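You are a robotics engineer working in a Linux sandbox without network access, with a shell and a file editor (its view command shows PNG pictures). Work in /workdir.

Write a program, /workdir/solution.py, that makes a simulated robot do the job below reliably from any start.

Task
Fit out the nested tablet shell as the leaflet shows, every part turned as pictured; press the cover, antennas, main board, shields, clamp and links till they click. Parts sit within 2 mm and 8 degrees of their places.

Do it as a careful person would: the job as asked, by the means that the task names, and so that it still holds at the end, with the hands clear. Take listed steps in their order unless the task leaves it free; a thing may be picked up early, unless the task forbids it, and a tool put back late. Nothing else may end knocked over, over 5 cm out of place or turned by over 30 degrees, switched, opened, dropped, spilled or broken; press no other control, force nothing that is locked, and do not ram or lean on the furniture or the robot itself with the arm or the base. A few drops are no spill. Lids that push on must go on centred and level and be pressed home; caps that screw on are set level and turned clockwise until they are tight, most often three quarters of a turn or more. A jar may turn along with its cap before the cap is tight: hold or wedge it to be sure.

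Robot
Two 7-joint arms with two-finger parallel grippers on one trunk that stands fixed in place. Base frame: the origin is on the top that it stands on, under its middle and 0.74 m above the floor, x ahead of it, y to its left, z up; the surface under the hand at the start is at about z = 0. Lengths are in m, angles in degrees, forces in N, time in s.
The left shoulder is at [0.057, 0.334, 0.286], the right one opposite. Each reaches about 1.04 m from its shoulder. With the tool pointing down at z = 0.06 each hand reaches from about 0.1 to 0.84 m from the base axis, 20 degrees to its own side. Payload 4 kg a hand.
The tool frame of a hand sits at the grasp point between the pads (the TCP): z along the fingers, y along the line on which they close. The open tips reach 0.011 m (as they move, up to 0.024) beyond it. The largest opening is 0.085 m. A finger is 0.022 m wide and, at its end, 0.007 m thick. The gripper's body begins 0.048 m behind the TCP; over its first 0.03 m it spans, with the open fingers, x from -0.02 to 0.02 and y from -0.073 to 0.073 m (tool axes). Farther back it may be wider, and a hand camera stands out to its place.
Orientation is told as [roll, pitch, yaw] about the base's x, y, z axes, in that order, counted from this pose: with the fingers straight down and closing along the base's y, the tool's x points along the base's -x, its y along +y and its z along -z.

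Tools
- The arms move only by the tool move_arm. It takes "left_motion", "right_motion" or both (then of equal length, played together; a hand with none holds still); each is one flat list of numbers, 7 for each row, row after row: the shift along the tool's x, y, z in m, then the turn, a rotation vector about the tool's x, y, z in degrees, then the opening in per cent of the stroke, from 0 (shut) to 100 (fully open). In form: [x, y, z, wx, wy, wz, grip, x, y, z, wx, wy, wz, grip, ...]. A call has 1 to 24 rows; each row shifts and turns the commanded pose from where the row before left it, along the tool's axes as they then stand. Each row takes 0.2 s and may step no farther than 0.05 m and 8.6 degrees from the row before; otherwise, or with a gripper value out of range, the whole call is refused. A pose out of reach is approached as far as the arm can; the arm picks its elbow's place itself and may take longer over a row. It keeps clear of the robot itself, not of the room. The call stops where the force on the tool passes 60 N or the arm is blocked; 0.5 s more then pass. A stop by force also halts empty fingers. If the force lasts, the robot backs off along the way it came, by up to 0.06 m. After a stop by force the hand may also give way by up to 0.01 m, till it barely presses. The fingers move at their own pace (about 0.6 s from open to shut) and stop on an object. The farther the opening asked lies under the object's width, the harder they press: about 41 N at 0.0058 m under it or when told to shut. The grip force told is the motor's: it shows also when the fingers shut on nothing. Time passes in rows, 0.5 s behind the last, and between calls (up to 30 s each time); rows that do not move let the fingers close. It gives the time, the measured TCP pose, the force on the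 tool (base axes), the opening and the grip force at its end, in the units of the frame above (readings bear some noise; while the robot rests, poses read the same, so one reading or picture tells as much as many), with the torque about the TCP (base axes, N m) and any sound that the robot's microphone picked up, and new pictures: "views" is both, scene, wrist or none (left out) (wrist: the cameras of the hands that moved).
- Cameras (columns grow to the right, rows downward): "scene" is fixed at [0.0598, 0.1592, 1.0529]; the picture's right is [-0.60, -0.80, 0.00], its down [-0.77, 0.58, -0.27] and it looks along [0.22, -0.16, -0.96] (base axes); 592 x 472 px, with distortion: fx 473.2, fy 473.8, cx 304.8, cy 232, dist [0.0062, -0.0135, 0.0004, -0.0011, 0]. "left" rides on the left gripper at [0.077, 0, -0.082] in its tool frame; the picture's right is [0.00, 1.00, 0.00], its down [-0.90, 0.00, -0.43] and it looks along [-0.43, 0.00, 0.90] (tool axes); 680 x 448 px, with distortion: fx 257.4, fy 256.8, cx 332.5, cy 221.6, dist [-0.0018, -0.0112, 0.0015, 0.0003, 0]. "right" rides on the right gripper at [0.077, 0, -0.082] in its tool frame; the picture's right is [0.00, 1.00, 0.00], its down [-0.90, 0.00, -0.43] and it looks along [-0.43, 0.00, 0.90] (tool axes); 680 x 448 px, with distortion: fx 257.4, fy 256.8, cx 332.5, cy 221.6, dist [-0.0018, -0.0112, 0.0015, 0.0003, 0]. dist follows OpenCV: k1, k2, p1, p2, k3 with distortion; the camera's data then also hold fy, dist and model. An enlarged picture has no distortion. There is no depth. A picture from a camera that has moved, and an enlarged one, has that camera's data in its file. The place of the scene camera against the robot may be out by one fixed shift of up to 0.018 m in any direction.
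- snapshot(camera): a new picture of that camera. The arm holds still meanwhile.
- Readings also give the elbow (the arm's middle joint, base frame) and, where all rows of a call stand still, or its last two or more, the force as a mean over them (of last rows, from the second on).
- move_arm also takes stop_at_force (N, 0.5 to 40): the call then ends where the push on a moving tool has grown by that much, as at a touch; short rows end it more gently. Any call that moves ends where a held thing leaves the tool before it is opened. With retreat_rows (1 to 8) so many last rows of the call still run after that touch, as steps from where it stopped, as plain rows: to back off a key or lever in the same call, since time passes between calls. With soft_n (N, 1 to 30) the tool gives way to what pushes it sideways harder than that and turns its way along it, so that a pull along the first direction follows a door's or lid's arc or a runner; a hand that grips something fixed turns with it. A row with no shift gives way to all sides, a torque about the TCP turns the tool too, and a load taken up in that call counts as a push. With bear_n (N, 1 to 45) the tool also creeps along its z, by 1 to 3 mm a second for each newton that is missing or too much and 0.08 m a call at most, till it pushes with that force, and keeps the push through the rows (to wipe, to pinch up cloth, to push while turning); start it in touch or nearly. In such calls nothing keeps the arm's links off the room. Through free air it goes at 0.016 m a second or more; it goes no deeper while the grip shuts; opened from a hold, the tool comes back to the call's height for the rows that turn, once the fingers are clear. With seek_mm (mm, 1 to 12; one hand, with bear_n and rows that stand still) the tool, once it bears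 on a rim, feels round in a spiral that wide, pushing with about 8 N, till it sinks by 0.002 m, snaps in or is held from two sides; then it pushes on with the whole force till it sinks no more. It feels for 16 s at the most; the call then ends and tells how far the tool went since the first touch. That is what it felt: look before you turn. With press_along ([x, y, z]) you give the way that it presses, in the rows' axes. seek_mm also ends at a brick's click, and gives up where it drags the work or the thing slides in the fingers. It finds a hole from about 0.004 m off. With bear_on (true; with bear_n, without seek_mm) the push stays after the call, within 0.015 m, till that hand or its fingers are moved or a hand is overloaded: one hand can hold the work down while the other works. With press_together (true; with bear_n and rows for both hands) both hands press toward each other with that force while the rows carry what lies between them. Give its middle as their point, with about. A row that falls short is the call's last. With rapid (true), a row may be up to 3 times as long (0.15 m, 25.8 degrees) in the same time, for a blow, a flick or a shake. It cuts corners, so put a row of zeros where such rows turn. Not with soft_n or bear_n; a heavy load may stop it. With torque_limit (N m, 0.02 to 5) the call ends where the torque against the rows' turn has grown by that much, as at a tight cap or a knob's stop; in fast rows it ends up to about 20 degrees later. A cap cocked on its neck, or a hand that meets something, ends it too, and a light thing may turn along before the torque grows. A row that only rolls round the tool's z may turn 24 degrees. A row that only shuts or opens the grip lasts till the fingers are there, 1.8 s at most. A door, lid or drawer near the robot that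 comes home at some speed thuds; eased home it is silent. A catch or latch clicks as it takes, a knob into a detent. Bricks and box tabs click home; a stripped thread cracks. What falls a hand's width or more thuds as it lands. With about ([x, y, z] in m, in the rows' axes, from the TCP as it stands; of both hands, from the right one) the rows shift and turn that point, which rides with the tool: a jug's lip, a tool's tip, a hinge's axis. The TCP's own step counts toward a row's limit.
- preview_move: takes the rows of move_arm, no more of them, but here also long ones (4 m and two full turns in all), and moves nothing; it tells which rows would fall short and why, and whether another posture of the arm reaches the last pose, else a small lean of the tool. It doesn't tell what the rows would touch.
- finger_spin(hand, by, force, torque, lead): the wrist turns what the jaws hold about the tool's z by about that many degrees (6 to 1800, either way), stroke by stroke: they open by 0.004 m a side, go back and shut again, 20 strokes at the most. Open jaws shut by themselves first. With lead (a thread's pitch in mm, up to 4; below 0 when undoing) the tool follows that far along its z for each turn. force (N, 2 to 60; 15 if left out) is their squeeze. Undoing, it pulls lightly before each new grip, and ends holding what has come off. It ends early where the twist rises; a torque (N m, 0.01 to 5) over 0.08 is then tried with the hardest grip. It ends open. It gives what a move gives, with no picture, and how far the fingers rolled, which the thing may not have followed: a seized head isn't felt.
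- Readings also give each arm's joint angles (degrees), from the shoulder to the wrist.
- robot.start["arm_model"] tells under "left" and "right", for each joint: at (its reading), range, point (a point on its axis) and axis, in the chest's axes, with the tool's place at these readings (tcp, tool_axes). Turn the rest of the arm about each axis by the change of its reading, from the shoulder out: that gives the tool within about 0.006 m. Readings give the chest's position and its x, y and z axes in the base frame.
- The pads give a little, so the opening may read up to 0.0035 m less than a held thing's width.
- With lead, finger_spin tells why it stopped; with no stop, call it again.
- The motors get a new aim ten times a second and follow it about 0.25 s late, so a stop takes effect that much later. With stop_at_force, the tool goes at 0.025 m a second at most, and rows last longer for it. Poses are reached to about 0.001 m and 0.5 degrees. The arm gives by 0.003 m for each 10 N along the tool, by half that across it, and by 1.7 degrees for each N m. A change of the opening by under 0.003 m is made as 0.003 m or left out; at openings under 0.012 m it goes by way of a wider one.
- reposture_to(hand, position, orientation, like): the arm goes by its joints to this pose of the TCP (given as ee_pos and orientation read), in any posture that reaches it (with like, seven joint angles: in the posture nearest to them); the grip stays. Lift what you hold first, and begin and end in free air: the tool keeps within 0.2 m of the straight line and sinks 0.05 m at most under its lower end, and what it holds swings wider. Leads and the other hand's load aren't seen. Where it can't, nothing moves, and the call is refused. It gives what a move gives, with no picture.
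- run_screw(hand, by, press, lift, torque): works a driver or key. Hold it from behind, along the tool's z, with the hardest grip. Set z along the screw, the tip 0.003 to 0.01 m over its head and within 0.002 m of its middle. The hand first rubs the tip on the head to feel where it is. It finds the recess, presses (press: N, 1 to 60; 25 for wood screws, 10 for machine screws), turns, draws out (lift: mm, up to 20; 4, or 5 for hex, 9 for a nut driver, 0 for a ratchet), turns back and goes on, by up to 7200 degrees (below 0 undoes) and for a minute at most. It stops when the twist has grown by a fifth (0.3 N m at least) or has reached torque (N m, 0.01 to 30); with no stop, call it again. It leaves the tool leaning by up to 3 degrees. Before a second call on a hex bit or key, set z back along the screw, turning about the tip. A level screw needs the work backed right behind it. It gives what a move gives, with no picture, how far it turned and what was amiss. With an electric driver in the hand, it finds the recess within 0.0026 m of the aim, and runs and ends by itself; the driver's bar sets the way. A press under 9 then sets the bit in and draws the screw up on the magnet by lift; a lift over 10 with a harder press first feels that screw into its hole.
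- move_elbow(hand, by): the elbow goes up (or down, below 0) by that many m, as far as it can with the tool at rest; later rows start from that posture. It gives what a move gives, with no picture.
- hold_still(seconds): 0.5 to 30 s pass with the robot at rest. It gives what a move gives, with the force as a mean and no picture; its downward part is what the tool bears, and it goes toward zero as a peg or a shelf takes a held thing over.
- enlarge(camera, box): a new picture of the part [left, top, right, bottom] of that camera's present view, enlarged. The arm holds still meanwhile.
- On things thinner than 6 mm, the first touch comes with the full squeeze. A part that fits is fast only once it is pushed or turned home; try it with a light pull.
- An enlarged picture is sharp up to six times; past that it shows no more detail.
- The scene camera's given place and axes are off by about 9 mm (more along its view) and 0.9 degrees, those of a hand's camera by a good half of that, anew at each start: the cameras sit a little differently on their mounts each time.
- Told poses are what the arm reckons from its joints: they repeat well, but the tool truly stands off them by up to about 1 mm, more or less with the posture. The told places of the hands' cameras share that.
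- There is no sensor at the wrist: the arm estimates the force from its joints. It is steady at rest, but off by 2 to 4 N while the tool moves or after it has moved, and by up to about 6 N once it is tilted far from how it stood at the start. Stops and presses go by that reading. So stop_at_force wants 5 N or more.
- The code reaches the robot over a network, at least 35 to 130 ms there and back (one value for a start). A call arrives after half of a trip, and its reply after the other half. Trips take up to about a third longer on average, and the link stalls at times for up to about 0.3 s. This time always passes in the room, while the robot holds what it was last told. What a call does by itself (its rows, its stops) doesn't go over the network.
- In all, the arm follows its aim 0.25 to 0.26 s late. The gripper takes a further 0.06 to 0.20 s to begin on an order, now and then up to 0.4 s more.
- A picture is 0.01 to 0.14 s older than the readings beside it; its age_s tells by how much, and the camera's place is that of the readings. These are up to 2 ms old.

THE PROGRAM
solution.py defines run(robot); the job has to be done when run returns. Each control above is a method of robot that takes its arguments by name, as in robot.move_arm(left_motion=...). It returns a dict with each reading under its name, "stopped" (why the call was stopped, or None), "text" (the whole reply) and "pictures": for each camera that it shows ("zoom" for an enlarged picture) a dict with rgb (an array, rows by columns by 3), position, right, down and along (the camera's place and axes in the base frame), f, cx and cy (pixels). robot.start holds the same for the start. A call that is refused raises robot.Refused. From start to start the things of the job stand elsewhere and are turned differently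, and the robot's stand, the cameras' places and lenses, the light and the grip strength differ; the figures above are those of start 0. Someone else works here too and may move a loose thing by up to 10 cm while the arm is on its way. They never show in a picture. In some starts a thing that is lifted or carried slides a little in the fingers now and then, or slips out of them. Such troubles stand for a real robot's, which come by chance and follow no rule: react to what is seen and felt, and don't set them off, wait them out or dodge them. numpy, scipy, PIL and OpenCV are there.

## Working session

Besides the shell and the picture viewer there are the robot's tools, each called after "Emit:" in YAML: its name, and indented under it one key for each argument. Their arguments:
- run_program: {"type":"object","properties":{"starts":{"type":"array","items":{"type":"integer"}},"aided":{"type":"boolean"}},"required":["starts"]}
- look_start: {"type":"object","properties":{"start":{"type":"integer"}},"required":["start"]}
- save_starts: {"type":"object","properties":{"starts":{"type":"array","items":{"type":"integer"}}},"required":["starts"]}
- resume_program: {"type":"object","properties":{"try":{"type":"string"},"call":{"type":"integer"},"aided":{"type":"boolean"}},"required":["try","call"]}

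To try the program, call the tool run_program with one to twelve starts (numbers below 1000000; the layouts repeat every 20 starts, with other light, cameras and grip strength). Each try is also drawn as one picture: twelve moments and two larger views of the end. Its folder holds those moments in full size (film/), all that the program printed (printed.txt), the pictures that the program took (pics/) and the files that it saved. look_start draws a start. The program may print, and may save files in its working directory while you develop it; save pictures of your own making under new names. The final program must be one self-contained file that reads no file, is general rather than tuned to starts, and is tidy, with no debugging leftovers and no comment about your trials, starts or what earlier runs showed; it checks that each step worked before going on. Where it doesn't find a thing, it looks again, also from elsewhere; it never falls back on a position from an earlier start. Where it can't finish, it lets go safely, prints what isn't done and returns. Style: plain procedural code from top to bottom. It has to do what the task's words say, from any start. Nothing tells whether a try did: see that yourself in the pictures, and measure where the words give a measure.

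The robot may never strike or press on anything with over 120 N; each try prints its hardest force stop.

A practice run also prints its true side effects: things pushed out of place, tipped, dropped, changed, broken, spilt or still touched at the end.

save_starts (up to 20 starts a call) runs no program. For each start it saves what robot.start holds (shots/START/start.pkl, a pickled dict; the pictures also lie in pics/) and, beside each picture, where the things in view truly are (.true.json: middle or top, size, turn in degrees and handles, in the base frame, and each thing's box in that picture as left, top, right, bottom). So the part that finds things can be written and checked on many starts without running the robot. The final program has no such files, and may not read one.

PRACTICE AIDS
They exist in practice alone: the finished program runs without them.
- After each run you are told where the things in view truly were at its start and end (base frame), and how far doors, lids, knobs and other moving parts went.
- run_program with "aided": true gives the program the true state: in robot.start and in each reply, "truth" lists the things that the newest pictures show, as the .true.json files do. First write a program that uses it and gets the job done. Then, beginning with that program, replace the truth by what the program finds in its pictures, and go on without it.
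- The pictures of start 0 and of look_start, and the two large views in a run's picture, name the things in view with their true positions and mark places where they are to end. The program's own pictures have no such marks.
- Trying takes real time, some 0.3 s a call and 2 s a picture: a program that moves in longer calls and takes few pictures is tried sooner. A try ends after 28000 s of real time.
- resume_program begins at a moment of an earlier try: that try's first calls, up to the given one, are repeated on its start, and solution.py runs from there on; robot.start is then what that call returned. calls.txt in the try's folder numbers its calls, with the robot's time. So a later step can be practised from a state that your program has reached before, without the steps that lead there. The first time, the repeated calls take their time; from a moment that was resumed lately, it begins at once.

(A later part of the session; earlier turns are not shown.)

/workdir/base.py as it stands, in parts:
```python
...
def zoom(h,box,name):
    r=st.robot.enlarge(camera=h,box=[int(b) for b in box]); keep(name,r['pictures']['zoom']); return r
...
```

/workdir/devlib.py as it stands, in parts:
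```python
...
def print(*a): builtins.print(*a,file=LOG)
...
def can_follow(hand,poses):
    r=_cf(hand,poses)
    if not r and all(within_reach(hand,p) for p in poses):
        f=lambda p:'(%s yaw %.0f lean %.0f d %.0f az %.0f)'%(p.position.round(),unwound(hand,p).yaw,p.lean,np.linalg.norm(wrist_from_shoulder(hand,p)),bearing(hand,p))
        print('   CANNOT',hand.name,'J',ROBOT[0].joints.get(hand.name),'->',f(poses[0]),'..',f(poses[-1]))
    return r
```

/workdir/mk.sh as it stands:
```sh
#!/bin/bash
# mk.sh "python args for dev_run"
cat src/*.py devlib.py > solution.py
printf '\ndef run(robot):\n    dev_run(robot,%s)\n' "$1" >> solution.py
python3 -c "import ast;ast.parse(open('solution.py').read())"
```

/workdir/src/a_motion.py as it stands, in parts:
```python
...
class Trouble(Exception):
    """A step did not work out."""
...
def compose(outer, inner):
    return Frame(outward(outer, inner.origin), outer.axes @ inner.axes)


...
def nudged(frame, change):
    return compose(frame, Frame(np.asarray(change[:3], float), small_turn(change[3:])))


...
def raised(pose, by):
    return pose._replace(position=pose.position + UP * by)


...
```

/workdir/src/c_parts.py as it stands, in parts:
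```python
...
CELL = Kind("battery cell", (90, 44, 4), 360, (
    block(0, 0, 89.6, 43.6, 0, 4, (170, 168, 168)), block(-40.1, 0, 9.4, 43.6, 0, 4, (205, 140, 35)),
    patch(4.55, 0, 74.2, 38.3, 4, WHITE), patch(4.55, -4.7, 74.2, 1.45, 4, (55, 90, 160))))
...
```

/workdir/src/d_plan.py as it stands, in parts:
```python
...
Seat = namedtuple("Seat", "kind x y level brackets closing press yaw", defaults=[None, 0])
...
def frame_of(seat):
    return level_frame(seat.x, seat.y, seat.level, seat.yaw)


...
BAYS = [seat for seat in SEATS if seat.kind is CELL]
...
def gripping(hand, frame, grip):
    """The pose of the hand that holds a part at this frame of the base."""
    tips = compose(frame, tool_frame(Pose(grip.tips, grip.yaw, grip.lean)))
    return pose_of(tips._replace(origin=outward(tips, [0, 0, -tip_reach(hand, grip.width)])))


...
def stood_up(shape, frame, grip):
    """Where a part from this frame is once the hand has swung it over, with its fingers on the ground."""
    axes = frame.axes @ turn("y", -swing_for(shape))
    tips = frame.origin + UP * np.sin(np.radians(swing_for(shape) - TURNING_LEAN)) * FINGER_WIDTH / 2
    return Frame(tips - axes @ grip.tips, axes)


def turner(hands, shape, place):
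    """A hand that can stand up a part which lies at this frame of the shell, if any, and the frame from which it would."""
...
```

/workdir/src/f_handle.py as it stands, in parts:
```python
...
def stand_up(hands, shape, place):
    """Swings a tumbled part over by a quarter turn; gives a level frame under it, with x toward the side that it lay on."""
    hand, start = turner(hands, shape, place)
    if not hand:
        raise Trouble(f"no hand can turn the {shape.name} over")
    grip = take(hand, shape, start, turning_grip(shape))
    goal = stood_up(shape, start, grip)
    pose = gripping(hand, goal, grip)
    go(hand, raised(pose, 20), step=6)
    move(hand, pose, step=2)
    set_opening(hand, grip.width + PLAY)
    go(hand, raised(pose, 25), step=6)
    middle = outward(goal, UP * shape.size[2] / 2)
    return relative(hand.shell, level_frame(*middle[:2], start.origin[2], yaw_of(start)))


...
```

View /workdir/runs/065_start411/film.png

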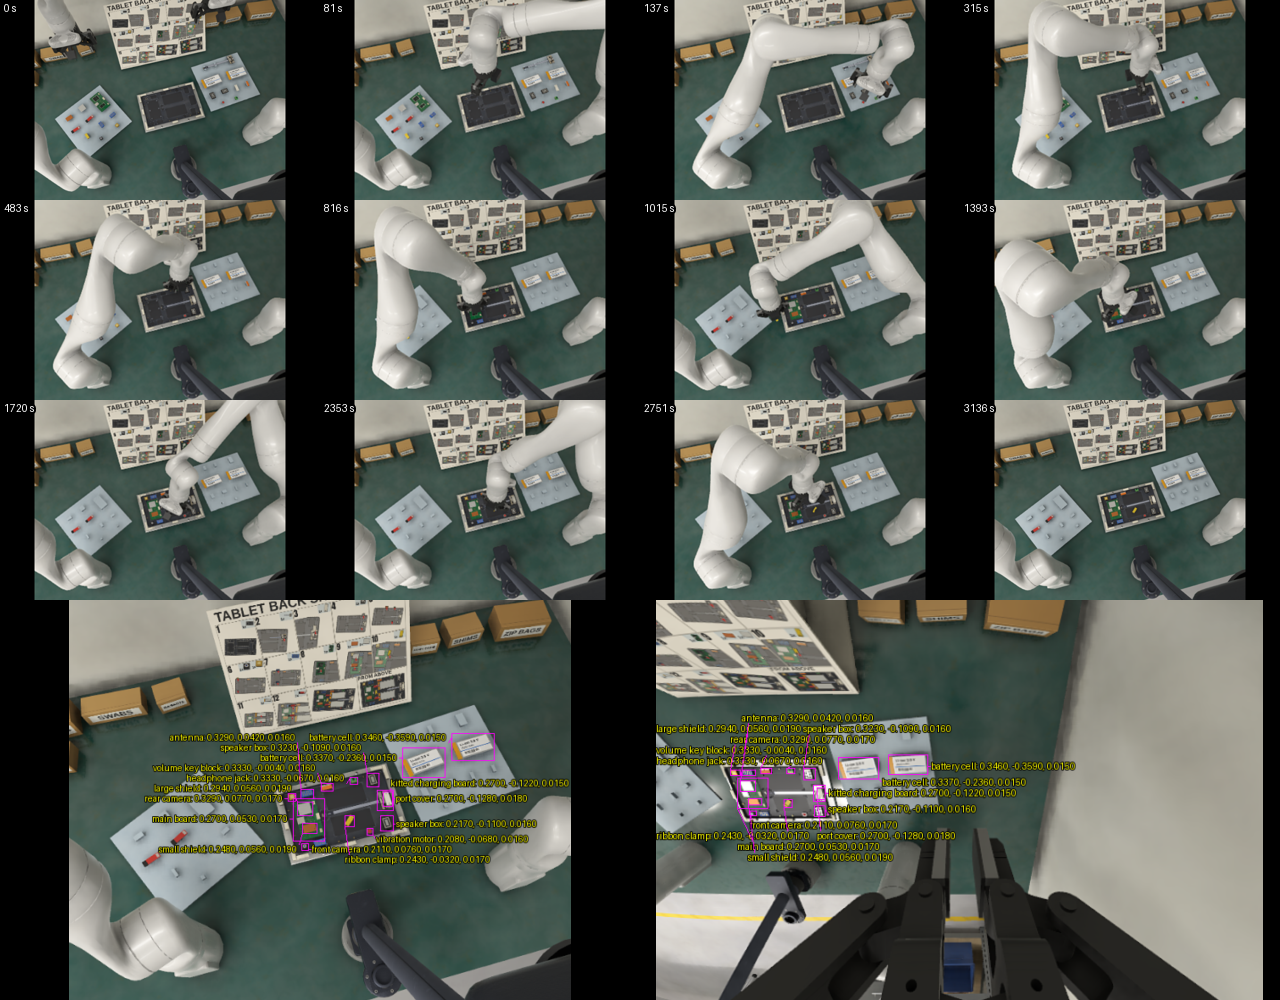

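```bash
cd /workdir && cat src/d_plan.py
```

```text
# ---------------------------------------------------------------- the leaflet's steps

# A part's place in the shell's frame, the height of the brackets round it, the hand's yaw
# against it (0 closes the fingers across the shell) and, if it clicks, where along it to press.
Seat = namedtuple("Seat", "kind x y level brackets closing press yaw", defaults=[None, 0])

SEATS = [
    Seat(CHARGING_BOARD, 102.5, 0, 0, 2.5, 0),
    Seat(COVER, 108.5, 0, 2.0, 0, 0, press=-2),
    Seat(SPEAKER, 90, 53, 0, 2.5, 90),
    Seat(SPEAKER, 90, -53, 0, 2.5, 90),
    Seat(MOTOR, 48, -62, 0, 2.5, 90),
    Seat(JACK, 48, 63, 0, 2.5, 90),
    Seat(KEYS, -16, 63, 0, 2.5, 90),
    Seat(FRONT_CAMERA, -96, -59, 0, 2.5, 90),
    Seat(REAR_CAMERA, -96, 59, 0, 2.5, 90),
    Seat(ANTENNA, -62, 59, 0, 2.5, 90, press=0),
    Seat(ANTENNA, -62, -59, 0, 2.5, 90, press=0),
    Seat(MAIN_BOARD, -73, 0, 1.5, 4.0, 90, press=0),
    Seat(LARGE_SHIELD, -76, 24, 2.7, 0, 0, press=0),
    Seat(SMALL_SHIELD, -76, -22, 2.7, 0, 0, press=0),
    Seat(CLAMP, -37, 0, 0.3, 2.5, 0, press=0),
    Seat(CELL, 19, 31, 0, 2.5, 0),
    Seat(CELL, 19, -31, 0, 2.5, 0),
    Seat(LINK, -38, 33, 3.0, 0, 0, press=-5),
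    Seat(LINK, -38, -33, 3.0, 0, 0, press=-5),
]


def frame_of(seat):
    return level_frame(seat.x, seat.y, seat.level, seat.yaw)


# ---------------------------------------------------------------- planning, in the shell's frame

# How a part is held: the hand's yaw against it and its lean, the fingertips' middle in the part's
# frame, the part's width there, and how far above its goal the fingers have to let it go.
Grip = namedtuple("Grip", "yaw lean tips width drop")
# One carry of a part by one hand.
Carry = namedtuple("Carry", "cost hand kind start goal grip")

TABLE_LEVEL, MAT_LEVEL, STAND_LEVEL = -FLOOR, 5 - FLOOR, 13 - FLOOR
PLATE_LEVEL, STOP_LEVEL, RIM_LEVEL = -2.0, 5.0, 8.0
BENCH_HALF, MAT_HALF, NEST_HALF, INNER_HALF = np.array([(600, 300), (121, 117), (133, 88), (115.4, 70.4)])
RIBBON_POSTS = [corners(5.5, 11) + [x, 0, 0] for x in (-81, -135)]
RELIEF_PITCH = 0.5
FINGER_WIDTH, FINGER_THICKNESS, PLAY = 22.0, 7.0, 6.0
# From so far above its tip on, a finger has a narrower back that makes it thicker.
BACK_HEIGHT, BACK_WIDTH, BACK_THICKNESS = 6.5, 15.0, 13.5
SHUT_TIPS = np.vstack([*plan_grid(FINGER_WIDTH / 2 + 1, FINGER_THICKNESS + 1, 1.0),
                       *plan_grid(BACK_WIDTH / 2, BACK_THICKNESS, 1.0) + UP * BACK_HEIGHT])
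SAFE_BITE, DEEP_BITE = 3.4, 4.0
# Level fingertips ride over so thin an edge where it lies on the ground; the corners of tips that lean so far hold it.
THIN_EDGE, CORNER_LEAN = 1.5, 20
LEANS = (0, -10, 10, -15, 15, -20, 20, -25, 25, -30, -35)
TURNING_LEAN = 66.0
RESTING_COST = 4.0
BAYS = [seat for seat in SEATS if seat.kind is CELL]


def shell_relief(fitted):
    """A map of how high the nest with its stops, the shell and the parts already in it stand over the shell's floor."""
    points = plan_grid(*NEST_HALF, RELIEF_PITCH)
    spread = np.abs(points[..., :2])
    outside, at_stops = (spread - INNER_HALF).max(-1), (spread.min(-1) < 13) | np.all(spread > [91, 46], -1)
    relief = np.select([outside <= 0, outside < 3.5, at_stops & (outside < 12)], [0.0, RIM_LEVEL, STOP_LEVEL], PLATE_LEVEL)
    for boss in BOSSES:
        relief[np.linalg.norm(points[..., :2] - boss[:2], axis=-1) < 3] = boss[2]
    for seat in SEATS:
        local = points - [seat.x, seat.y, 0]
        beyond = np.abs(local[..., :2]) - np.array(seat.kind.size[:2]) / 2
        arm = 5.2 if min(seat.kind.size[:2]) >= 20 else 3.0
        brackets = (beyond.min(-1) > -arm) & (np.abs(beyond.max(-1) - 1.1) < 0.8)
        relief = np.maximum(relief, seat.brackets * brackets)
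        if seat in fitted:
            near = beyond.max(-1) < 0.1
            tops = np.array([mark.top for mark in seat.kind.marks] + [0])[topmost_marks(seat.kind, local[near] * 0.99)]
            relief[near] = np.maximum(relief[near], seat.level + tops)
    return relief


def relief_cells(points):
    return np.rint((np.clip(points[..., :2], -BENCH_HALF, BENCH_HALF) + BENCH_HALF) / RELIEF_PITCH).astype(np.int32)


def bench_relief(job, current):
    """The shell's map with the bench round it: the mats, the stands and posts, and on them the parts whose turn has not come."""
    relief = np.pad(shell_relief(job.fitted), np.outer((BENCH_HALF - NEST_HALF)[::-1] / RELIEF_PITCH, [1, 1]).astype(int),
                    constant_values=TABLE_LEVEL)
    for mat in job.mats:
        cv2.fillConvexPoly(relief, relief_cells(outward(mat, corners(*MAT_HALF + 1))), MAT_LEVEL)
    for seat, stand in job.stands.items():
        length, width, height = seat.kind.size
        if seat in job.fitted or seat is current:
            length, width, height = length - 5, width - 5, 0
        cv2.fillConvexPoly(relief, relief_cells(outward(stand, corners(length / 2, width / 2))), STAND_LEVEL + height)
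        for post in RIBBON_POSTS if seat.kind.ribbon else ():
            cv2.fillConvexPoly(relief, relief_cells(outward(stand, post)), STAND_LEVEL)
    return relief


def depth_in_ground(relief, frame, points):
    """How deep points of a frame lie in what is below them."""
    places = outward(frame, points)
    cells = relief_cells(places)
    return relief[cells[..., 1], cells[..., 0]] - places[..., 2]


def finger_points(width):
    """Points all over the lower ends of the fingers, on their way from open to shut on a part of this width."""
    half = FINGER_WIDTH / 2 + 0.8
    rim = [(x, 0) for x in np.linspace(-half, half, 25)] + [(x, z) for x in (-half, half) for z in range(1, 12)]
    points = [(x, y, z) for x, z in rim for y in np.linspace(0.8, FINGER_THICKNESS + PLAY / 2 + 0.5, 11)]
    points += [(x, y, BACK_HEIGHT) for x in np.linspace(-BACK_WIDTH / 2, BACK_WIDTH / 2, 9)
               for y in np.linspace(FINGER_THICKNESS, BACK_THICKNESS + PLAY / 2, 6)]
    return np.array([(x, side * (width / 2 + y), z) for x, y, z in points for side in (-1, 1)])


def best_grip(kind, start, goal, yaw, lean, relief):
    """Slides the fingers along the part to where they get the deepest hold that fits at both ends; with its cost."""
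    body, axes = kind.handle or kind.marks[0], turn("z", yaw)
    length, width = abs([2 * body.half_x, 2 * body.half_y, 0] @ axes[:, 0]), abs(kind.size @ axes[:, 1])
    middle = axes[:, 0] * ([body.x, body.y, 0] @ axes[:, 0])
    needed = min(SAFE_BITE, body.top + 1.2)
    side = np.linspace(-0.5, 0.5, 41) * (2 if body.round else length - 1)
    shifts = np.arange(-round(length / 2 + 8), round(length / 2 + 8) + 0.1, 0.5)
    points = middle + (finger_points(width) @ turn("y", lean).T + np.outer(shifts, [1, 0, 0])[:, None]) @ axes.T
    at_start, at_goal = (depth_in_ground(relief, end, points).max(1) + 0.3 for end in (start, goal))
    along, sine, cosine = side - shifts[:, None], np.sin(np.radians(lean)), np.cos(np.radians(lean))
    outside = (np.abs(along) * cosine - FINGER_WIDTH / 2 + 1) / max(abs(sine), 0.01)
    underside = np.maximum(-along * sine / cosine, np.where(along * sine < 0, 100.0 * (outside > 0), outside))
    lowest = np.percentile(underside, min(100 * 5 / np.ptp(side), 50), axis=1)
    height = np.maximum(np.clip(at_goal, body.top - lowest - DEEP_BITE, body.top - lowest - needed), at_start)
    bite, drop = body.top - lowest - height, np.maximum(at_goal - height, 0)
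    if body.top < THIN_EDGE:
        grounded = bite < body.top
        height = height - 1.6 * grounded
        bite = np.where(grounded, (body.top - underside.min(1) - height - 1) * (abs(lean) >= CORNER_LEAN), bite)
    depths = np.clip(body.top - underside - height[:, None], 1e-6, 3)
    off_centre = np.abs(depths @ side / depths.sum(1))
    costs = (0.4 * (DEEP_BITE - bite) + 3 * np.maximum(needed - bite, 0) + 0.5 * drop + off_centre / 12
             + np.abs(shifts) / 100 + 100 * (bite < 0.5) + 100 * (drop > 4.8))
    best = costs.argmin()
    tips = middle + axes[:, 0] * shifts[best] + UP * height[best]
    return costs[best], Grip(yaw, lean, tips, width, drop[best])


def gripping(hand, frame, grip):
    """The pose of the hand that holds a part at this frame of the base."""
    tips = compose(frame, tool_frame(Pose(grip.tips, grip.yaw, grip.lean)))
    return pose_of(tips._replace(origin=outward(tips, [0, 0, -tip_reach(hand, grip.width)])))


def strain(hand, frame, grip):
    """How awkward it is for a hand to hold a part at this frame; without end if it cannot."""
    pose = gripping(hand, compose(hand.shell, frame), grip)
    if not (within_reach(hand, pose) and abs(pose.roll) < 30 and min(LEANS) - 1 < pose.lean < max(LEANS) + 10):
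        return np.inf
    return max(np.linalg.norm(wrist_from_shoulder(hand, pose)) - 620, 0) / 60 + abs(pose.roll) / 10


def carries(hands, kind, frame, goal, closings, relief):
    """The ways in which one hand can carry a part to a goal, cheapest first."""
    found = []
    starts = [compose(frame, level_frame(0, 0, 0, spin)) for spin in range(0, 360, kind.period or 30)]
    for hand in hands:
        for yaw in [closing + flip for closing in closings for flip in (0, 180)]:
            kept = 0
            for lean in LEANS:
                rough = Grip(yaw, lean, np.zeros(3), 20.0, 0.0)
                if kept >= 3 or strain(hand, goal, rough) == np.inf:
                    continue
                ends = [unwound(hand, gripping(hand, compose(hand.shell, end), rough)).yaw for end in (*starts, goal)]
                swings = np.abs(np.array(ends[:-1]) - ends[-1]) / (30 if kind.ribbon else 200)
                swings += np.abs(np.array(ends[:-1]) - hand.pose.yaw) / 1000 + 0.4 * hand.parked
                efforts = swings + [strain(hand, start, rough) for start in starts]
                kept += efforts.min() < np.inf and kind.marks[0].top >= THIN_EDGE
                for number in np.argsort(efforts)[:1 if lean else 4]:
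                    if efforts[number] < np.inf:
                        cost, grip = best_grip(kind, starts[number], goal, yaw, lean, relief)
                        cost += strain(hand, starts[number], grip) + strain(hand, goal, grip) + swings[number]
                        cost += abs(lean) / 8 + 2 * bool(lean and kind.skirt) + 2 * any(kind.slant)
                        found.append(Carry(cost, hand, kind, starts[number], goal, grip))
    return sorted((carry for carry in found if carry.cost < 50), key=lambda carry: carry.cost)


def resting_places(job, seat, frame, relief):
    """Where a part can be put down, to take it anew: its own stand, and where a battery bay bears all its quarters."""
    kind = seat.kind
    if seat in job.stands and np.linalg.norm(job.stands[seat].origin - frame.origin) > 5:
        yield job.stands[seat]
    outline = plan_grid(kind.size[0] / 2 - 0.5, kind.size[1] / 2 - 0.5, 0.5)
    for bay in () if kind.ribbon else BAYS:
        for yaw in range(0, kind.period or 1, 45):
            ground = depth_in_ground(relief, level_frame(bay.x, bay.y, 0, yaw), outline)
            borne = outline[(ground > ground.max() - 0.1) & np.all(np.abs(outline[..., :2]) > 2, -1)]
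            if len(np.unique(borne[:, :2] > 0, axis=0)) == 4:
                yield level_frame(bay.x, bay.y, ground.max(), yaw)


def bad_omen(carry, failed):
    """The added cost of a carry for being like one in which the fingers did not get hold of the part."""
    between = abs(wrap(yaw_of(carry.start) + carry.grip.yaw - yaw_of(failed.start) - failed.grip.yaw))
    same = between < 20 and carry.hand is failed.hand and carry.grip.lean == failed.grip.lean
    return 2.5 * (abs(wrap(between, 180)) < 20) + 2.0 * same


def slanted(kind, frame, closing, share):
    """A tilted part as fingers meet it that close with only a share of its slope: the block round it, and that block's frame."""
    spin = turn("z", closing)[:, 0] * (1 - share) * pose_of(compose(frame, tool_frame(Pose(ORIGIN.origin, closing)))).roll
    box = np.vstack([corners(kind.size[0] / 2, kind.size[1] / 2, z) for z in (0, kind.marks[0].top)]) @ small_turn(spin).T
    low, high = box.min(0), box.max(0)
    slant = (*-(low + high)[:2] / 2, -low[2], *spin)
    return (kind._replace(size=(*(high - low)[:2], kind.size[2]), period=360, slant=slant),
            compose(frame, relative(nudged(ORIGIN, slant), ORIGIN)))


def routes(job, seat, kind, frame, closings):
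    """First carries that bring a part toward its seat: straight there, or by way of a resting place."""
    hands, relief = job.hands, job.relief
    options = carries(hands, kind, frame, frame_of(seat), {seat.closing} & {*closings}, relief)
    if len(options) < 2 or options[0].cost > RESTING_COST or job.failed:
        for place in resting_places(job, seat, frame, relief):
            onward = carries(hands, seat.kind, place, frame_of(seat), [seat.closing], relief)
            if onward:
                options += [carry._replace(cost=carry.cost + onward[0].cost + RESTING_COST)
                            for carry in carries(hands, kind, frame, place, closings, relief)]
    return options


def plan(job, seat, frame):
    """The ways to set out with a part, best first. One that leans on something may be held slanted, as it lies."""
    closings = [0, 90] if max(seat.kind.size) < 40 else [seat.closing]
    options = routes(job, seat, seat.kind, frame, closings)
    if tilt_of(frame) > 5 and (job.failed or all(carry.cost > RESTING_COST for carry in options)):
        for closing, share in product(closings, (0, 0.5)):
            options += routes(job, seat, *slanted(seat.kind, frame, closing, share), [closing])
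    return sorted(options, key=lambda carry: carry.cost + sum(bad_omen(carry, failed) for failed in job.failed))


def on_table(kind, frame):
    return lowest_level(frame, kind.size) < TABLE_LEVEL + 2


def spots_on_top(kind, frame, relief):
    """Level frames on a part for shut fingertips; first those near its middle at which they touch nothing beside it."""
    options = []
    for offset, yaw in product(plan_grid(6, 6, 2.0).reshape(-1, 3), yaw_of(frame) + np.array([0, 90, 45, 135])):
        spot = level_frame(*outward(frame, offset + UP * kind.size[2]), yaw)
        options.append((np.linalg.norm(offset) + 10 * max(depth_in_ground(relief, spot, SHUT_TIPS).max() + 1, 0), spot))
    return [spot for _, spot in sorted(options, key=lambda option: option[0])]


def spot_behind(kind, frame, goal, relief):
    """The level frame on the ground from which shut fingertips push a part to a goal, if they have room there."""
    x, y, _ = goal.origin - frame.origin
    way = level_frame(*frame.origin, np.degrees(np.arctan2(y, x)))
    top = inward(way, outward(frame, plan_grid(kind.size[0] / 2, kind.size[1] / 2, 1.0) + UP * kind.marks[0].top))
    back, _, height = min(top[np.abs(top[..., 1]) < FINGER_THICKNESS + 1], key=lambda point: point[0])
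    spot = nudged(way, [back - FINGER_WIDTH / 2 - 2.5, 0, 0, 0, 0, 0])
    ground = depth_in_ground(relief, spot, SHUT_TIPS).max()
    return nudged(spot, [0, 0, ground, 0, 0, 0]) if ground < height - 0.5 else None


def roomier_place(job, seat, frame):
    """Where a part can be slid to, over level ground, so that the fingers get room round it; not a way that it has resisted."""
    kind, relief = seat.kind, job.relief
    start = at_level(levelled(frame), lowest_level(frame, kind.size))
    foot, surround = (plan_grid(kind.size[0] / 2 + margin, kind.size[1] / 2 + margin, 1.0) for margin in (0, 12))
    grips, options = [Grip(seat.closing + flip, 0, ORIGIN.origin, 20.0, 0.0) for flip in (0, 180)], []
    for direction in range(0, 360, 15):
        in_way = np.sum(depth_in_ground(relief, start, foot) > 1.2)
        for distance in np.arange(2, 20 + 2 * max(kind.size), max(2, max(kind.size) / 12)):
            place = nudged(start, [*turn("z", direction)[:, 0] * distance, 0, 0, 0])
            before, in_way = in_way, np.sum(depth_in_ground(relief, place, foot) > 1.2)
            cost = np.minimum(np.abs(depth_in_ground(relief, place, surround)), 4).mean() + distance / 300
            cost += min(best_grip(kind, place, frame_of(seat), seat.closing, 0, relief)[0] / 8, 2)
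            cost += min(2, *(strain(hand, place, grip) for hand in job.hands for grip in grips))
            cost += 2 * sum(np.linalg.norm(place.origin - goal.origin) < 0.7 * distance for goal in job.slides)
            cost += 4 * (on_table(kind, frame) and not spot_behind(kind, frame, place, relief))
            options.append((cost + 9 * (in_way > before) + 3 * (distance < 7), place))
            if in_way > before:
                break
    return min(options, key=lambda option: option[0])[1]


def swing_for(shape):
    """How far a part is swung to turn it over: onto its side or, if it is too thin to stand, past the point where it falls."""
    return 90 if shape.size[2] >= 4 else 102


def turning_grip(shape):
    """The steeply leaning grip that stands a part on its side. Only the fingers' low corners hold the part,
    so far toward one edge that the other edge will come down to the ground with the fingers' other corners."""
    half, tip_edge = shape.size[0] / 2, turn("y", TURNING_LEAN)[:, 0] * FINGER_WIDTH
    overhang = tip_edge[0] + 0.5 + (tip_edge[2] + shape.size[2]) / np.tan(np.radians(swing_for(shape)))
    corner = np.array([-0.3 if shape.marks[0].round else min(half - 1.8, overhang - half), 0, 0.3])
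    return Grip(0, TURNING_LEAN, corner - tip_edge / 2, shape.size[1], 0.0)


def stood_up(shape, frame, grip):
    """Where a part from this frame is once the hand has swung it over, with its fingers on the ground."""
    axes = frame.axes @ turn("y", -swing_for(shape))
    tips = frame.origin + UP * np.sin(np.radians(swing_for(shape) - TURNING_LEAN)) * FINGER_WIDTH / 2
    return Frame(tips - axes @ grip.tips, axes)


def turner(hands, shape, place):
    """A hand that can stand up a part which lies at this frame of the shell, if any, and the frame from which it would."""
    grip = turning_grip(shape)
    for hand in sorted(hands, key=lambda each: each.parked):
        park(hand)
    for hand, spin in product(hands, (0, 180)):
        start = compose(hand.shell, nudged(place, [0, 0, 0, 0, 0, spin]))
        flat, upright = (gripping(hand, frame, grip) for frame in (start, stood_up(shape, start, grip)))
        if can_follow(hand, [flat, raised(flat, 20), raised(upright, 20), upright]):
            return hand, start
    return None, None


def turning_seat(job, shape):
    """Where a tumbled part is turned over: in a battery bay, askew toward an arm that can lean there with some to spare."""
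    for bay, yaw in product(BAYS[::-1], (-45, 45, -60, 60, -30, 30, -75, 75, -15, 15, 0)):
        seat = Seat(shape, bay.x, bay.y, CELL.size[2] * (bay in job.fitted), 0, 90, yaw=yaw)
        if all(turner(job.hands, shape, frame_of(seat._replace(yaw=yaw + off)))[0] for off in (-5, 5)):
            return seat
    raise Trouble(f"there is no place to turn the {shape.name} over")
```

```bash
cd /workdir && ls -v runs/065_start411/pics/*.png | wc -l; ls -v runs/065_start411/pics/*.png | tail -130 | xargs -n1 basename | tr '\n' ' '; cat mont.py
```

```text
307
1253_zoom.png 1257_zoom.png 1266_zoom.png 1268_zoom.png 1290_zoom.png 1304_zoom.png 1308_zoom.png 1332_zoom.png 1345_zoom.png 1349_zoom.png 1360_zoom.png 1364_zoom.png 1368_zoom.png 1377_zoom.png 1379_zoom.png 1394_zoom.png 1407_zoom.png 1411_zoom.png 1433_zoom.png 1446_zoom.png 1450_zoom.png 1460_zoom.png 1464_zoom.png 1468_zoom.png 1477_zoom.png 1479_zoom.png 1493_zoom.png 1508_zoom.png 1512_zoom.png 1534_zoom.png 1546_zoom.png 1554_zoom.png 1558_zoom.png 1567_zoom.png 1580_zoom.png 1584_zoom.png 1595_zoom.png 1599_zoom.png 1603_zoom.png 1612_zoom.png 1614_zoom.png 1627_zoom.png 1643_zoom.png 1647_zoom.png 1669_zoom.png 1683_zoom.png 1687_zoom.png 1697_zoom.png 1701_zoom.png 1705_zoom.png 1713_zoom.png 1715_zoom.png 1728_zoom.png 1742_zoom.png 1746_zoom.png 1768_zoom.png 1783_zoom.png 1787_zoom.png 1797_zoom.png 1801_zoom.png 1805_zoom.png 1813_zoom.png 1815_zoom.png 1830_zoom.png 1843_zoom.png 1847_zoom.png 1869_zoom.png 1882_zoom.png 1886_zoom.png 1896_zoom.png 1900_zoom.png 1904_zoom.png 1913_zoom.png 1915_zoom.png 1928_zoom.png 1941_zoom.png 1945_zoom.png 1966_zoom.png 1979_zoom.png 1983_zoom.png 1994_zoom.png 1998_zoom.png 2002_zoom.png 2010_zoom.png 2012_zoom.png 2028_zoom.png 2041_zoom.png 2045_zoom.png 2066_zoom.png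 2082_zoom.png 2086_zoom.png 2097_zoom.png 2101_zoom.png 2105_zoom.png 2114_zoom.png 2116_zoom.png 2133_zoom.png 2148_zoom.png 2152_zoom.png 2174_zoom.png 2188_zoom.png 2192_zoom.png 2202_zoom.png 2206_zoom.png 2210_zoom.png 2218_zoom.png 2220_zoom.png 2237_zoom.png 2250_zoom.png 2254_zoom.png 2276_zoom.png 2290_zoom.png 2295_zoom.png 2305_zoom.png 2309_zoom.png 2313_zoom.png 2322_zoom.png 2324_zoom.png 2339_zoom.png 2352_zoom.png 2356_zoom.png 2379_zoom.png 2392_zoom.png 2396_zoom.png 2407_zoom.png 2411_zoom.png 2415_zoom.png 2423_zoom.png 2425_zoom.png 2446_zoom.png import sys, numpy as np
from PIL import Image, ImageDraw
def montage(files, out, cols, scale=1.0, labels=None):
    ims=[Image.open(f).convert('RGB') if isinstance(f,str) else Image.fromarray(f) for f in files]
    w=int(max(i.width for i in ims)*scale); h=int(max(i.height for i in ims)*scale)
    rows=(len(ims)+cols-1)//cols
    M=Image.new('RGB',(w*cols,h*rows))
    for k,i in enumerate(ims):
        i=i.resize((int(i.width*scale),int(i.height*scale)),Image.LANCZOS)
        if labels: ImageDraw.Draw(i).text((3,3),str(labels[k]),fill=(255,255,0))
        M.paste(i,((k%cols)*w,(k//cols)*h))
    M.save(out)
if __name__=='__main__':
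    montage(sys.argv[4:],sys.argv[1],int(sys.argv[2]),float(sys.argv[3]),[f[-24:] for f in sys.argv[4:]])
```

```bash
cd /workdir && python3 - <<'E'
import glob,re,numpy as np
from PIL import Image,ImageDraw
fs=sorted(glob.glob('runs/065_start411/pics/*zoom.png'),key=lambda f:int(re.findall(r'(\d+)_zoom',f)[0]))
fs=[f for f in fs if 1040<=int(re.findall(r'(\d+)_zoom',f)[0])<=1560]
print(len(fs))
W=200;H=150;cols=9
M=Image.new('RGB',(W*cols,H*((len(fs)+cols-1)//cols)))
for k,f in enumerate(fs):
    i=Image.open(f).convert('RGB'); i.thumbnail((W,H)); ImageDraw.Draw(i).text((2,2),f.split('/')[-1][:4],fill=(255,0,255)); M.paste(i,((k%cols)*W,(k//cols)*H))
M.save('v/a.jpg',quality=90)
E
```

```text
59
```

View /workdir/v/a.jpg

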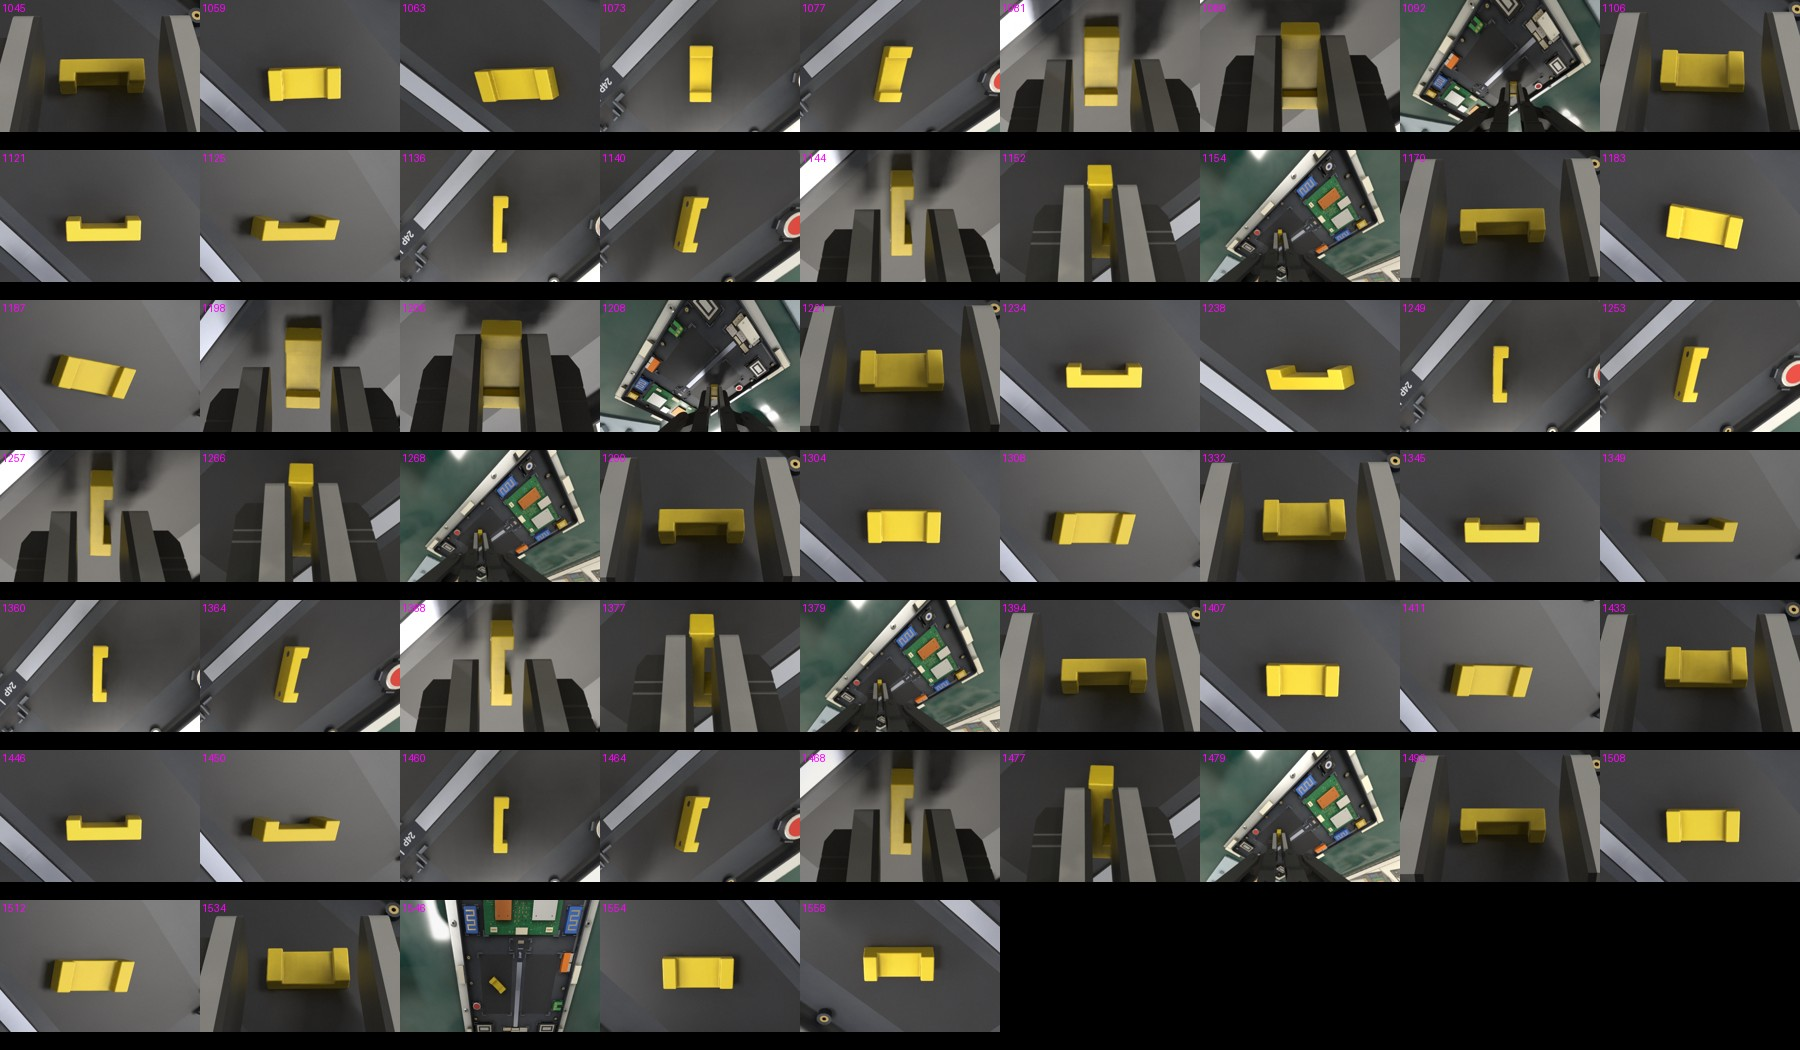

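```bash
cd /workdir && python3 - <<'E'
p='src/d_plan.py'; s=open(p).read()
old=s[s.index("    for hand, spin in product(hands, (0, 180)):\n        start = compose(hand.shell, nudged(place"):]
new='''    for hand in hands:
        start = compose(hand.shell, place)
        flat, upright = (gripping(hand, frame, grip) for frame in (start, stood_up(shape, start, grip)))
        if can_follow(hand, [flat, raised(flat, 20), raised(upright, 20), upright]):
            return hand
    return None


def turning_seat(job, shape):
    """Where a tumbled part is turned over: in a battery bay, askew toward an arm that can lean there with some to spare."""
    for bay, yaw, spin in product(BAYS[::-1], (-45, 45, -60, 60, -30, 30, -75, 75, -15, 15, 0), (0, 180)):
        seat = Seat(shape, bay.x, bay.y, CELL.size[2] * (bay in job.fitted), 0, 90, yaw=yaw + spin)
        if all(turner(job.hands, shape, frame_of(seat._replace(yaw=seat.yaw + off))) for off in (-5, 5)):
            return seat
    raise Trouble(f"there is no place to turn the {shape.name} over")
'''
s=s.replace(old,new)
s=s.replace('"""A hand that can stand up a part which lies at this frame of the shell, if any, and the frame from which it would."""','"""A hand that can swing over a part which lies at this frame of the shell, if any."""')
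open(p,'w').write(s)
p='src/f_handle.py'; s=open(p).read()
s=s.replace('''    hand, start = turner(hands, shape, place)
    if not hand:
        raise Trouble(f"no hand can turn the {shape.name} over")
''','''    hand = turner(hands, shape, place)
    if not hand:
        raise Trouble(f"no hand can turn the {shape.name} over")
    start = compose(hand.shell, place)
''')
open(p,'w').write(s)
E
grep -n "turner(" src/*.py devlib.py; ./mk.sh "None,19,tries=14,go_on=True,norecheck=True,only=(4,14),flip=(4,),often=(14,),twice=(14,14,14)"; rm -rf runs/064_*/pics runs/064_*/film; cat lg2.sh sh.sh
```

```text
src/d_plan.py:309:def turner(hands, shape, place):
src/d_plan.py:326:        if all(turner(job.hands, shape, frame_of(seat._replace(yaw=seat.yaw + off))) for off in (-5, 5)):
src/f_handle.py:156:    hand = turner(hands, shape, place)
#!/bin/bash
python3 lg.py "$@" | sed 's/ [0-9]*:[lr]\(-\?[0-9]\+\)\?\b//g; s/DEV DROP at /D/g; s/GAVE UP could not be fitted/GAVEUP/g; s/what looks like is something else/else/g; s/do not get down beside /notdown/g; s/did not close on /noclose/g; s/the \(left\|right\) hand did not get through (something holds it back)/heldback/g; s/the \(left\|right\) hand did not get through (stopped in[^>]*/stopped/g; s/\.\]/]/g; s/\. / /g; s/held thing left the tool/SLIP/g' | tr -s ' \n' | grep -v '^ *$' | grep -v '^ *[0-9]*: [lr][-0-9]* <D0.[0-9]*> [lr][-0-9]* ok *$' | cut -c1-${W:-230}
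#!/bin/bash
# sh.sh RUN_START STEP [maxlines]: log of one step
awk -v n=$2 '/^=====/{on=($2==n)} on' runs/$1*/log.txt | grep -v "stops so far: 1'\]\|^STATE\|TRUTH" | sed 's/; the commanded pose is now the measured one//; s/  */ /g' | cut -c1-${4:-150} | head -${3:-30}
```

Emit:
run_program:
  starts: [311,323,330,324]
  aided: true

```text
start 311: the program ran to its end; ended at 563 s after 427 calls; force stops 0; side effects: none; picture: runs/066_start311/film.png
truly, at the start (base frame, m): kitted charging board middle [0.422, -0.361, 0.015], turned 95.0 degrees; vibration motor middle [0.223, -0.25, 0.016], turned -85.0 degrees; headphone jack middle [0.228, -0.314, 0.016], turned -173.0 degrees; volume key block middle [0.282, -0.387, 0.016], turned 1.0 degrees; rear camera middle [0.241, 0.225, 0.016], turned -57.0 degrees; front camera middle [0.202, 0.299, 0.016], turned -71.0 degrees; battery cell middle [0.337, -0.236, 0.015], turned -83.0 degrees; speaker box middle [0.267, -0.216, 0.016], turned -82.0 degrees; battery cell middle [0.346, -0.359, 0.015], turned -87.0 degrees; speaker box middle [0.274, -0.275, 0.016], turned 7.0 degrees; port cover middle [0.275, -0.334, 0.015], turned -88.0 degrees; ribbon clamp middle [0.228, 0.355, 0.016], turned -67.0 degrees; main board middle [0.367, 0.279, 0.015], turned -61.0 degrees; large shield middle [0.359, 0.36, 0.012], turned 27.0 degrees; small shield middle [0.328, 0.42, 0.012], turned -66.0 degrees; antenna middle [0.292, 0.235, 0.016], turned -60.0 degrees
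truly, at the end (base frame, m): kitted charging board middle [0.422, -0.361, 0.015], turned 95.0 degrees; vibration motor middle [0.208, -0.068, 0.016], turned -138.0 degrees; headphone jack middle [0.228, -0.314, 0.016], turned -173.0 degrees; volume key block middle [0.282, -0.387, 0.016], turned 1.0 degrees; rear camera middle [0.241, 0.225, 0.016], turned -57.0 degrees; front camera middle [0.202, 0.299, 0.016], turned -71.0 degrees; battery cell middle [0.337, -0.236, 0.015], turned -83.0 degrees; speaker box middle [0.267, -0.216, 0.016], turned -82.0 degrees; battery cell middle [0.346, -0.359, 0.015], turned -87.0 degrees; speaker box middle [0.274, -0.275, 0.016], turned 7.0 degrees; port cover middle [0.275, -0.334, 0.015], turned -88.0 degrees; ribbon clamp middle [0.27, 0.017, 0.017], turned -90.0 degrees; main board middle [0.367, 0.279, 0.015], turned -61.0 degrees; large shield middle [0.359, 0.36, 0.012], turned 27.0 degrees; small shield middle [0.328, 0.42, 0.012], turned -66.0 degrees; antenna middle [0.292, 0.235, 0.016], turned -60.0 degrees

start 323: the program ran to its end; ended at 712 s after 525 calls; force stops 0; side effects: none; picture: runs/066_start323/film.png
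truly, at the start (base frame, m): kitted charging board middle [0.343, -0.611, 0.015], turned 84.0 degrees; vibration motor middle [0.169, -0.465, 0.016], turned -96.0 degrees; headphone jack middle [0.162, -0.529, 0.016], turned 176.0 degrees; volume key block middle [0.201, -0.611, 0.016], turned -10.0 degrees; rear camera middle [0.103, 0.074, 0.016], turned -102.0 degrees; front camera middle [0.129, 0.154, 0.016], turned -116.0 degrees; battery cell middle [0.283, -0.472, 0.015], turned -94.0 degrees; speaker box middle [0.217, -0.44, 0.016], turned -93.0 degrees; battery cell middle [0.268, -0.595, 0.015], turned -98.0 degrees; speaker box middle [0.214, -0.5, 0.016], turned -4.0 degrees; port cover middle [0.204, -0.557, 0.015], turned -99.0 degrees; ribbon clamp middle [0.186, 0.175, 0.016], turned -112.0 degrees; main board middle [0.23, 0.022, 0.015], turned -106.0 degrees; large shield middle [0.282, 0.085, 0.012], turned -18.0 degrees; small shield middle [0.303, 0.15, 0.012], turned -111.0 degrees; antenna middle [0.146, 0.046, 0.016], turned -105.0 degrees
truly, at the end (base frame, m): kitted charging board middle [0.343, -0.611, 0.015], turned 84.0 degrees; vibration motor middle [0.208, -0.268, 0.016], turned -7.0 degrees; headphone jack middle [0.162, -0.529, 0.016], turned 176.0 degrees; volume key block middle [0.201, -0.611, 0.016], turned -10.0 degrees; rear camera middle [0.103, 0.074, 0.016], turned -102.0 degrees; front camera middle [0.129, 0.154, 0.016], turned -116.0 degrees; battery cell middle [0.283, -0.472, 0.015], turned -94.0 degrees; speaker box middle [0.217, -0.44, 0.016], turned -93.0 degrees; battery cell middle [0.268, -0.595, 0.015], turned -98.0 degrees; speaker box middle [0.214, -0.5, 0.016], turned -4.0 degrees; port cover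 middle [0.204, -0.557, 0.015], turned -99.0 degrees; ribbon clamp middle [0.27, -0.183, 0.017], turned 90.0 degrees; main board middle [0.227, 0.027, 0.015], turned -106.0 degrees; large shield middle [0.282, 0.085, 0.012], turned -18.0 degrees; small shield middle [0.303, 0.15, 0.012], turned -111.0 degrees; antenna middle [0.146, 0.046, 0.016], turned -105.0 degrees

start 330: the program ran to its end; ended at 820 s after 580 calls; force stops 0; side effects: none; picture: runs/066_start330/film.png
truly, at the start (base frame, m): kitted charging board middle [0.364, -0.115, 0.015], turned 116.0 degrees; vibration motor middle [0.139, -0.083, 0.016], turned -64.0 degrees; headphone jack middle [0.166, -0.141, 0.016], turned -152.0 degrees; volume key block middle [0.243, -0.19, 0.016], turned 22.0 degrees; rear camera middle [0.227, 0.442, 0.016], turned -74.0 degrees; front camera middle [0.212, 0.524, 0.016], turned -88.0 degrees; battery cell middle [0.239, -0.029, 0.015], turned -62.0 degrees; speaker box middle [0.167, -0.036, 0.016], turned -61.0 degrees; battery cell middle [0.292, -0.141, 0.015], turned -66.0 degrees; speaker box middle [0.195, -0.088, 0.016], turned 28.0 degrees; port cover middle [0.217, -0.142, 0.015], turned -67.0 degrees; ribbon clamp middle [0.252, 0.57, 0.016], turned -84.0 degrees; main board middle [0.363, 0.457, 0.015], turned -78.0 degrees; large shield middle [0.379, 0.537, 0.012], turned 10.0 degrees; small shield middle [0.367, 0.604, 0.012], turned -83.0 degrees; antenna middle [0.279, 0.437, 0.016], turned -77.0 degrees
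truly, at the end (base frame, m): kitted charging board middle [0.364, -0.115, 0.015], turned 116.0 degrees; vibration motor middle [0.258, 0.182, 0.016], turned -105.0 degrees; headphone jack middle [0.166, -0.141, 0.016], turned -152.0 degrees; volume key block middle [0.243, -0.19, 0.016], turned 22.0 degrees; rear camera middle [0.227, 0.442, 0.016], turned -74.0 degrees; front camera middle [0.211, 0.524, 0.016], turned -88.0 degrees; battery cell middle [0.239, -0.029, 0.015], turned -62.0 degrees; speaker box middle [0.167, -0.036, 0.016], turned -61.0 degrees; battery cell middle [0.292, -0.141, 0.015], turned -66.0 degrees; speaker box middle [0.195, -0.088, 0.016], turned 28.0 degrees; port cover middle [0.217, -0.142, 0.015], turned -67.0 degrees; ribbon clamp middle [0.32, 0.267, 0.017], turned -90.0 degrees; main board middle [0.363, 0.457, 0.015], turned -78.0 degrees; large shield middle [0.379, 0.537, 0.012], turned 10.0 degrees; small shield middle [0.367, 0.604, 0.012], turned -83.0 degrees; antenna middle [0.279, 0.437, 0.016], turned -77.0 degrees

start 324: the program ran to its end; ended at 694 s after 527 calls; force stops 0; side effects: none; picture: runs/066_start324/film.png
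truly, at the start (base frame, m): kitted charging board middle [0.421, -0.283, 0.015], turned 89.0 degrees; vibration motor middle [0.235, -0.153, 0.016], turned -91.0 degrees; headphone jack middle [0.233, -0.217, 0.016], turned -179.0 degrees; volume key block middle [0.279, -0.295, 0.016], turned -5.0 degrees; rear camera middle [0.188, 0.399, 0.016], turned -98.0 degrees; front camera middle [0.208, 0.481, 0.016], turned -112.0 degrees; battery cell middle [0.349, -0.15, 0.015], turned -89.0 degrees; speaker box middle [0.281, -0.123, 0.016], turned -88.0 degrees; battery cell middle [0.345, -0.274, 0.015], turned -93.0 degrees; speaker box middle [0.282, -0.183, 0.016], turned 1.0 degrees; port cover middle [0.277, -0.241, 0.015], turned -94.0 degrees; ribbon clamp middle [0.264, 0.506, 0.016], turned -108.0 degrees; main board middle [0.318, 0.356, 0.015], turned -102.0 degrees; large shield middle [0.366, 0.423, 0.012], turned -14.0 degrees; small shield middle [0.382, 0.489, 0.012], turned -107.0 degrees; antenna middle [0.233, 0.373, 0.016], turned -101.0 degrees
truly, at the end (base frame, m): kitted charging board middle [0.421, -0.283, 0.015], turned 89.0 degrees; vibration motor middle [0.208, 0.082, 0.016], turned -135.0 degrees; headphone jack middle [0.233, -0.217, 0.016], turned -179.0 degrees; volume key block middle [0.279, -0.295, 0.016], turned -5.0 degrees; rear camera middle [0.188, 0.399, 0.016], turned -98.0 degrees; front camera middle [0.208, 0.481, 0.016], turned -112.0 degrees; battery cell middle [0.349, -0.15, 0.015], turned -89.0 degrees; speaker box middle [0.281, -0.123, 0.016], turned -88.0 degrees; battery cell middle [0.345, -0.274, 0.015], turned -93.0 degrees; speaker box middle [0.282, -0.183, 0.016], turned 1.0 degrees; port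 cover middle [0.277, -0.241, 0.015], turned -94.0 degrees; ribbon clamp middle [0.27, 0.167, 0.017], turned -90.0 degrees; main board middle [0.318, 0.356, 0.015], turned -102.0 degrees; large shield middle [0.366, 0.423, 0.012], turned -14.0 degrees; small shield middle [0.382, 0.489, 0.012], turned -107.0 degrees; antenna middle [0.233, 0.373, 0.016], turned -101.0 degrees
```

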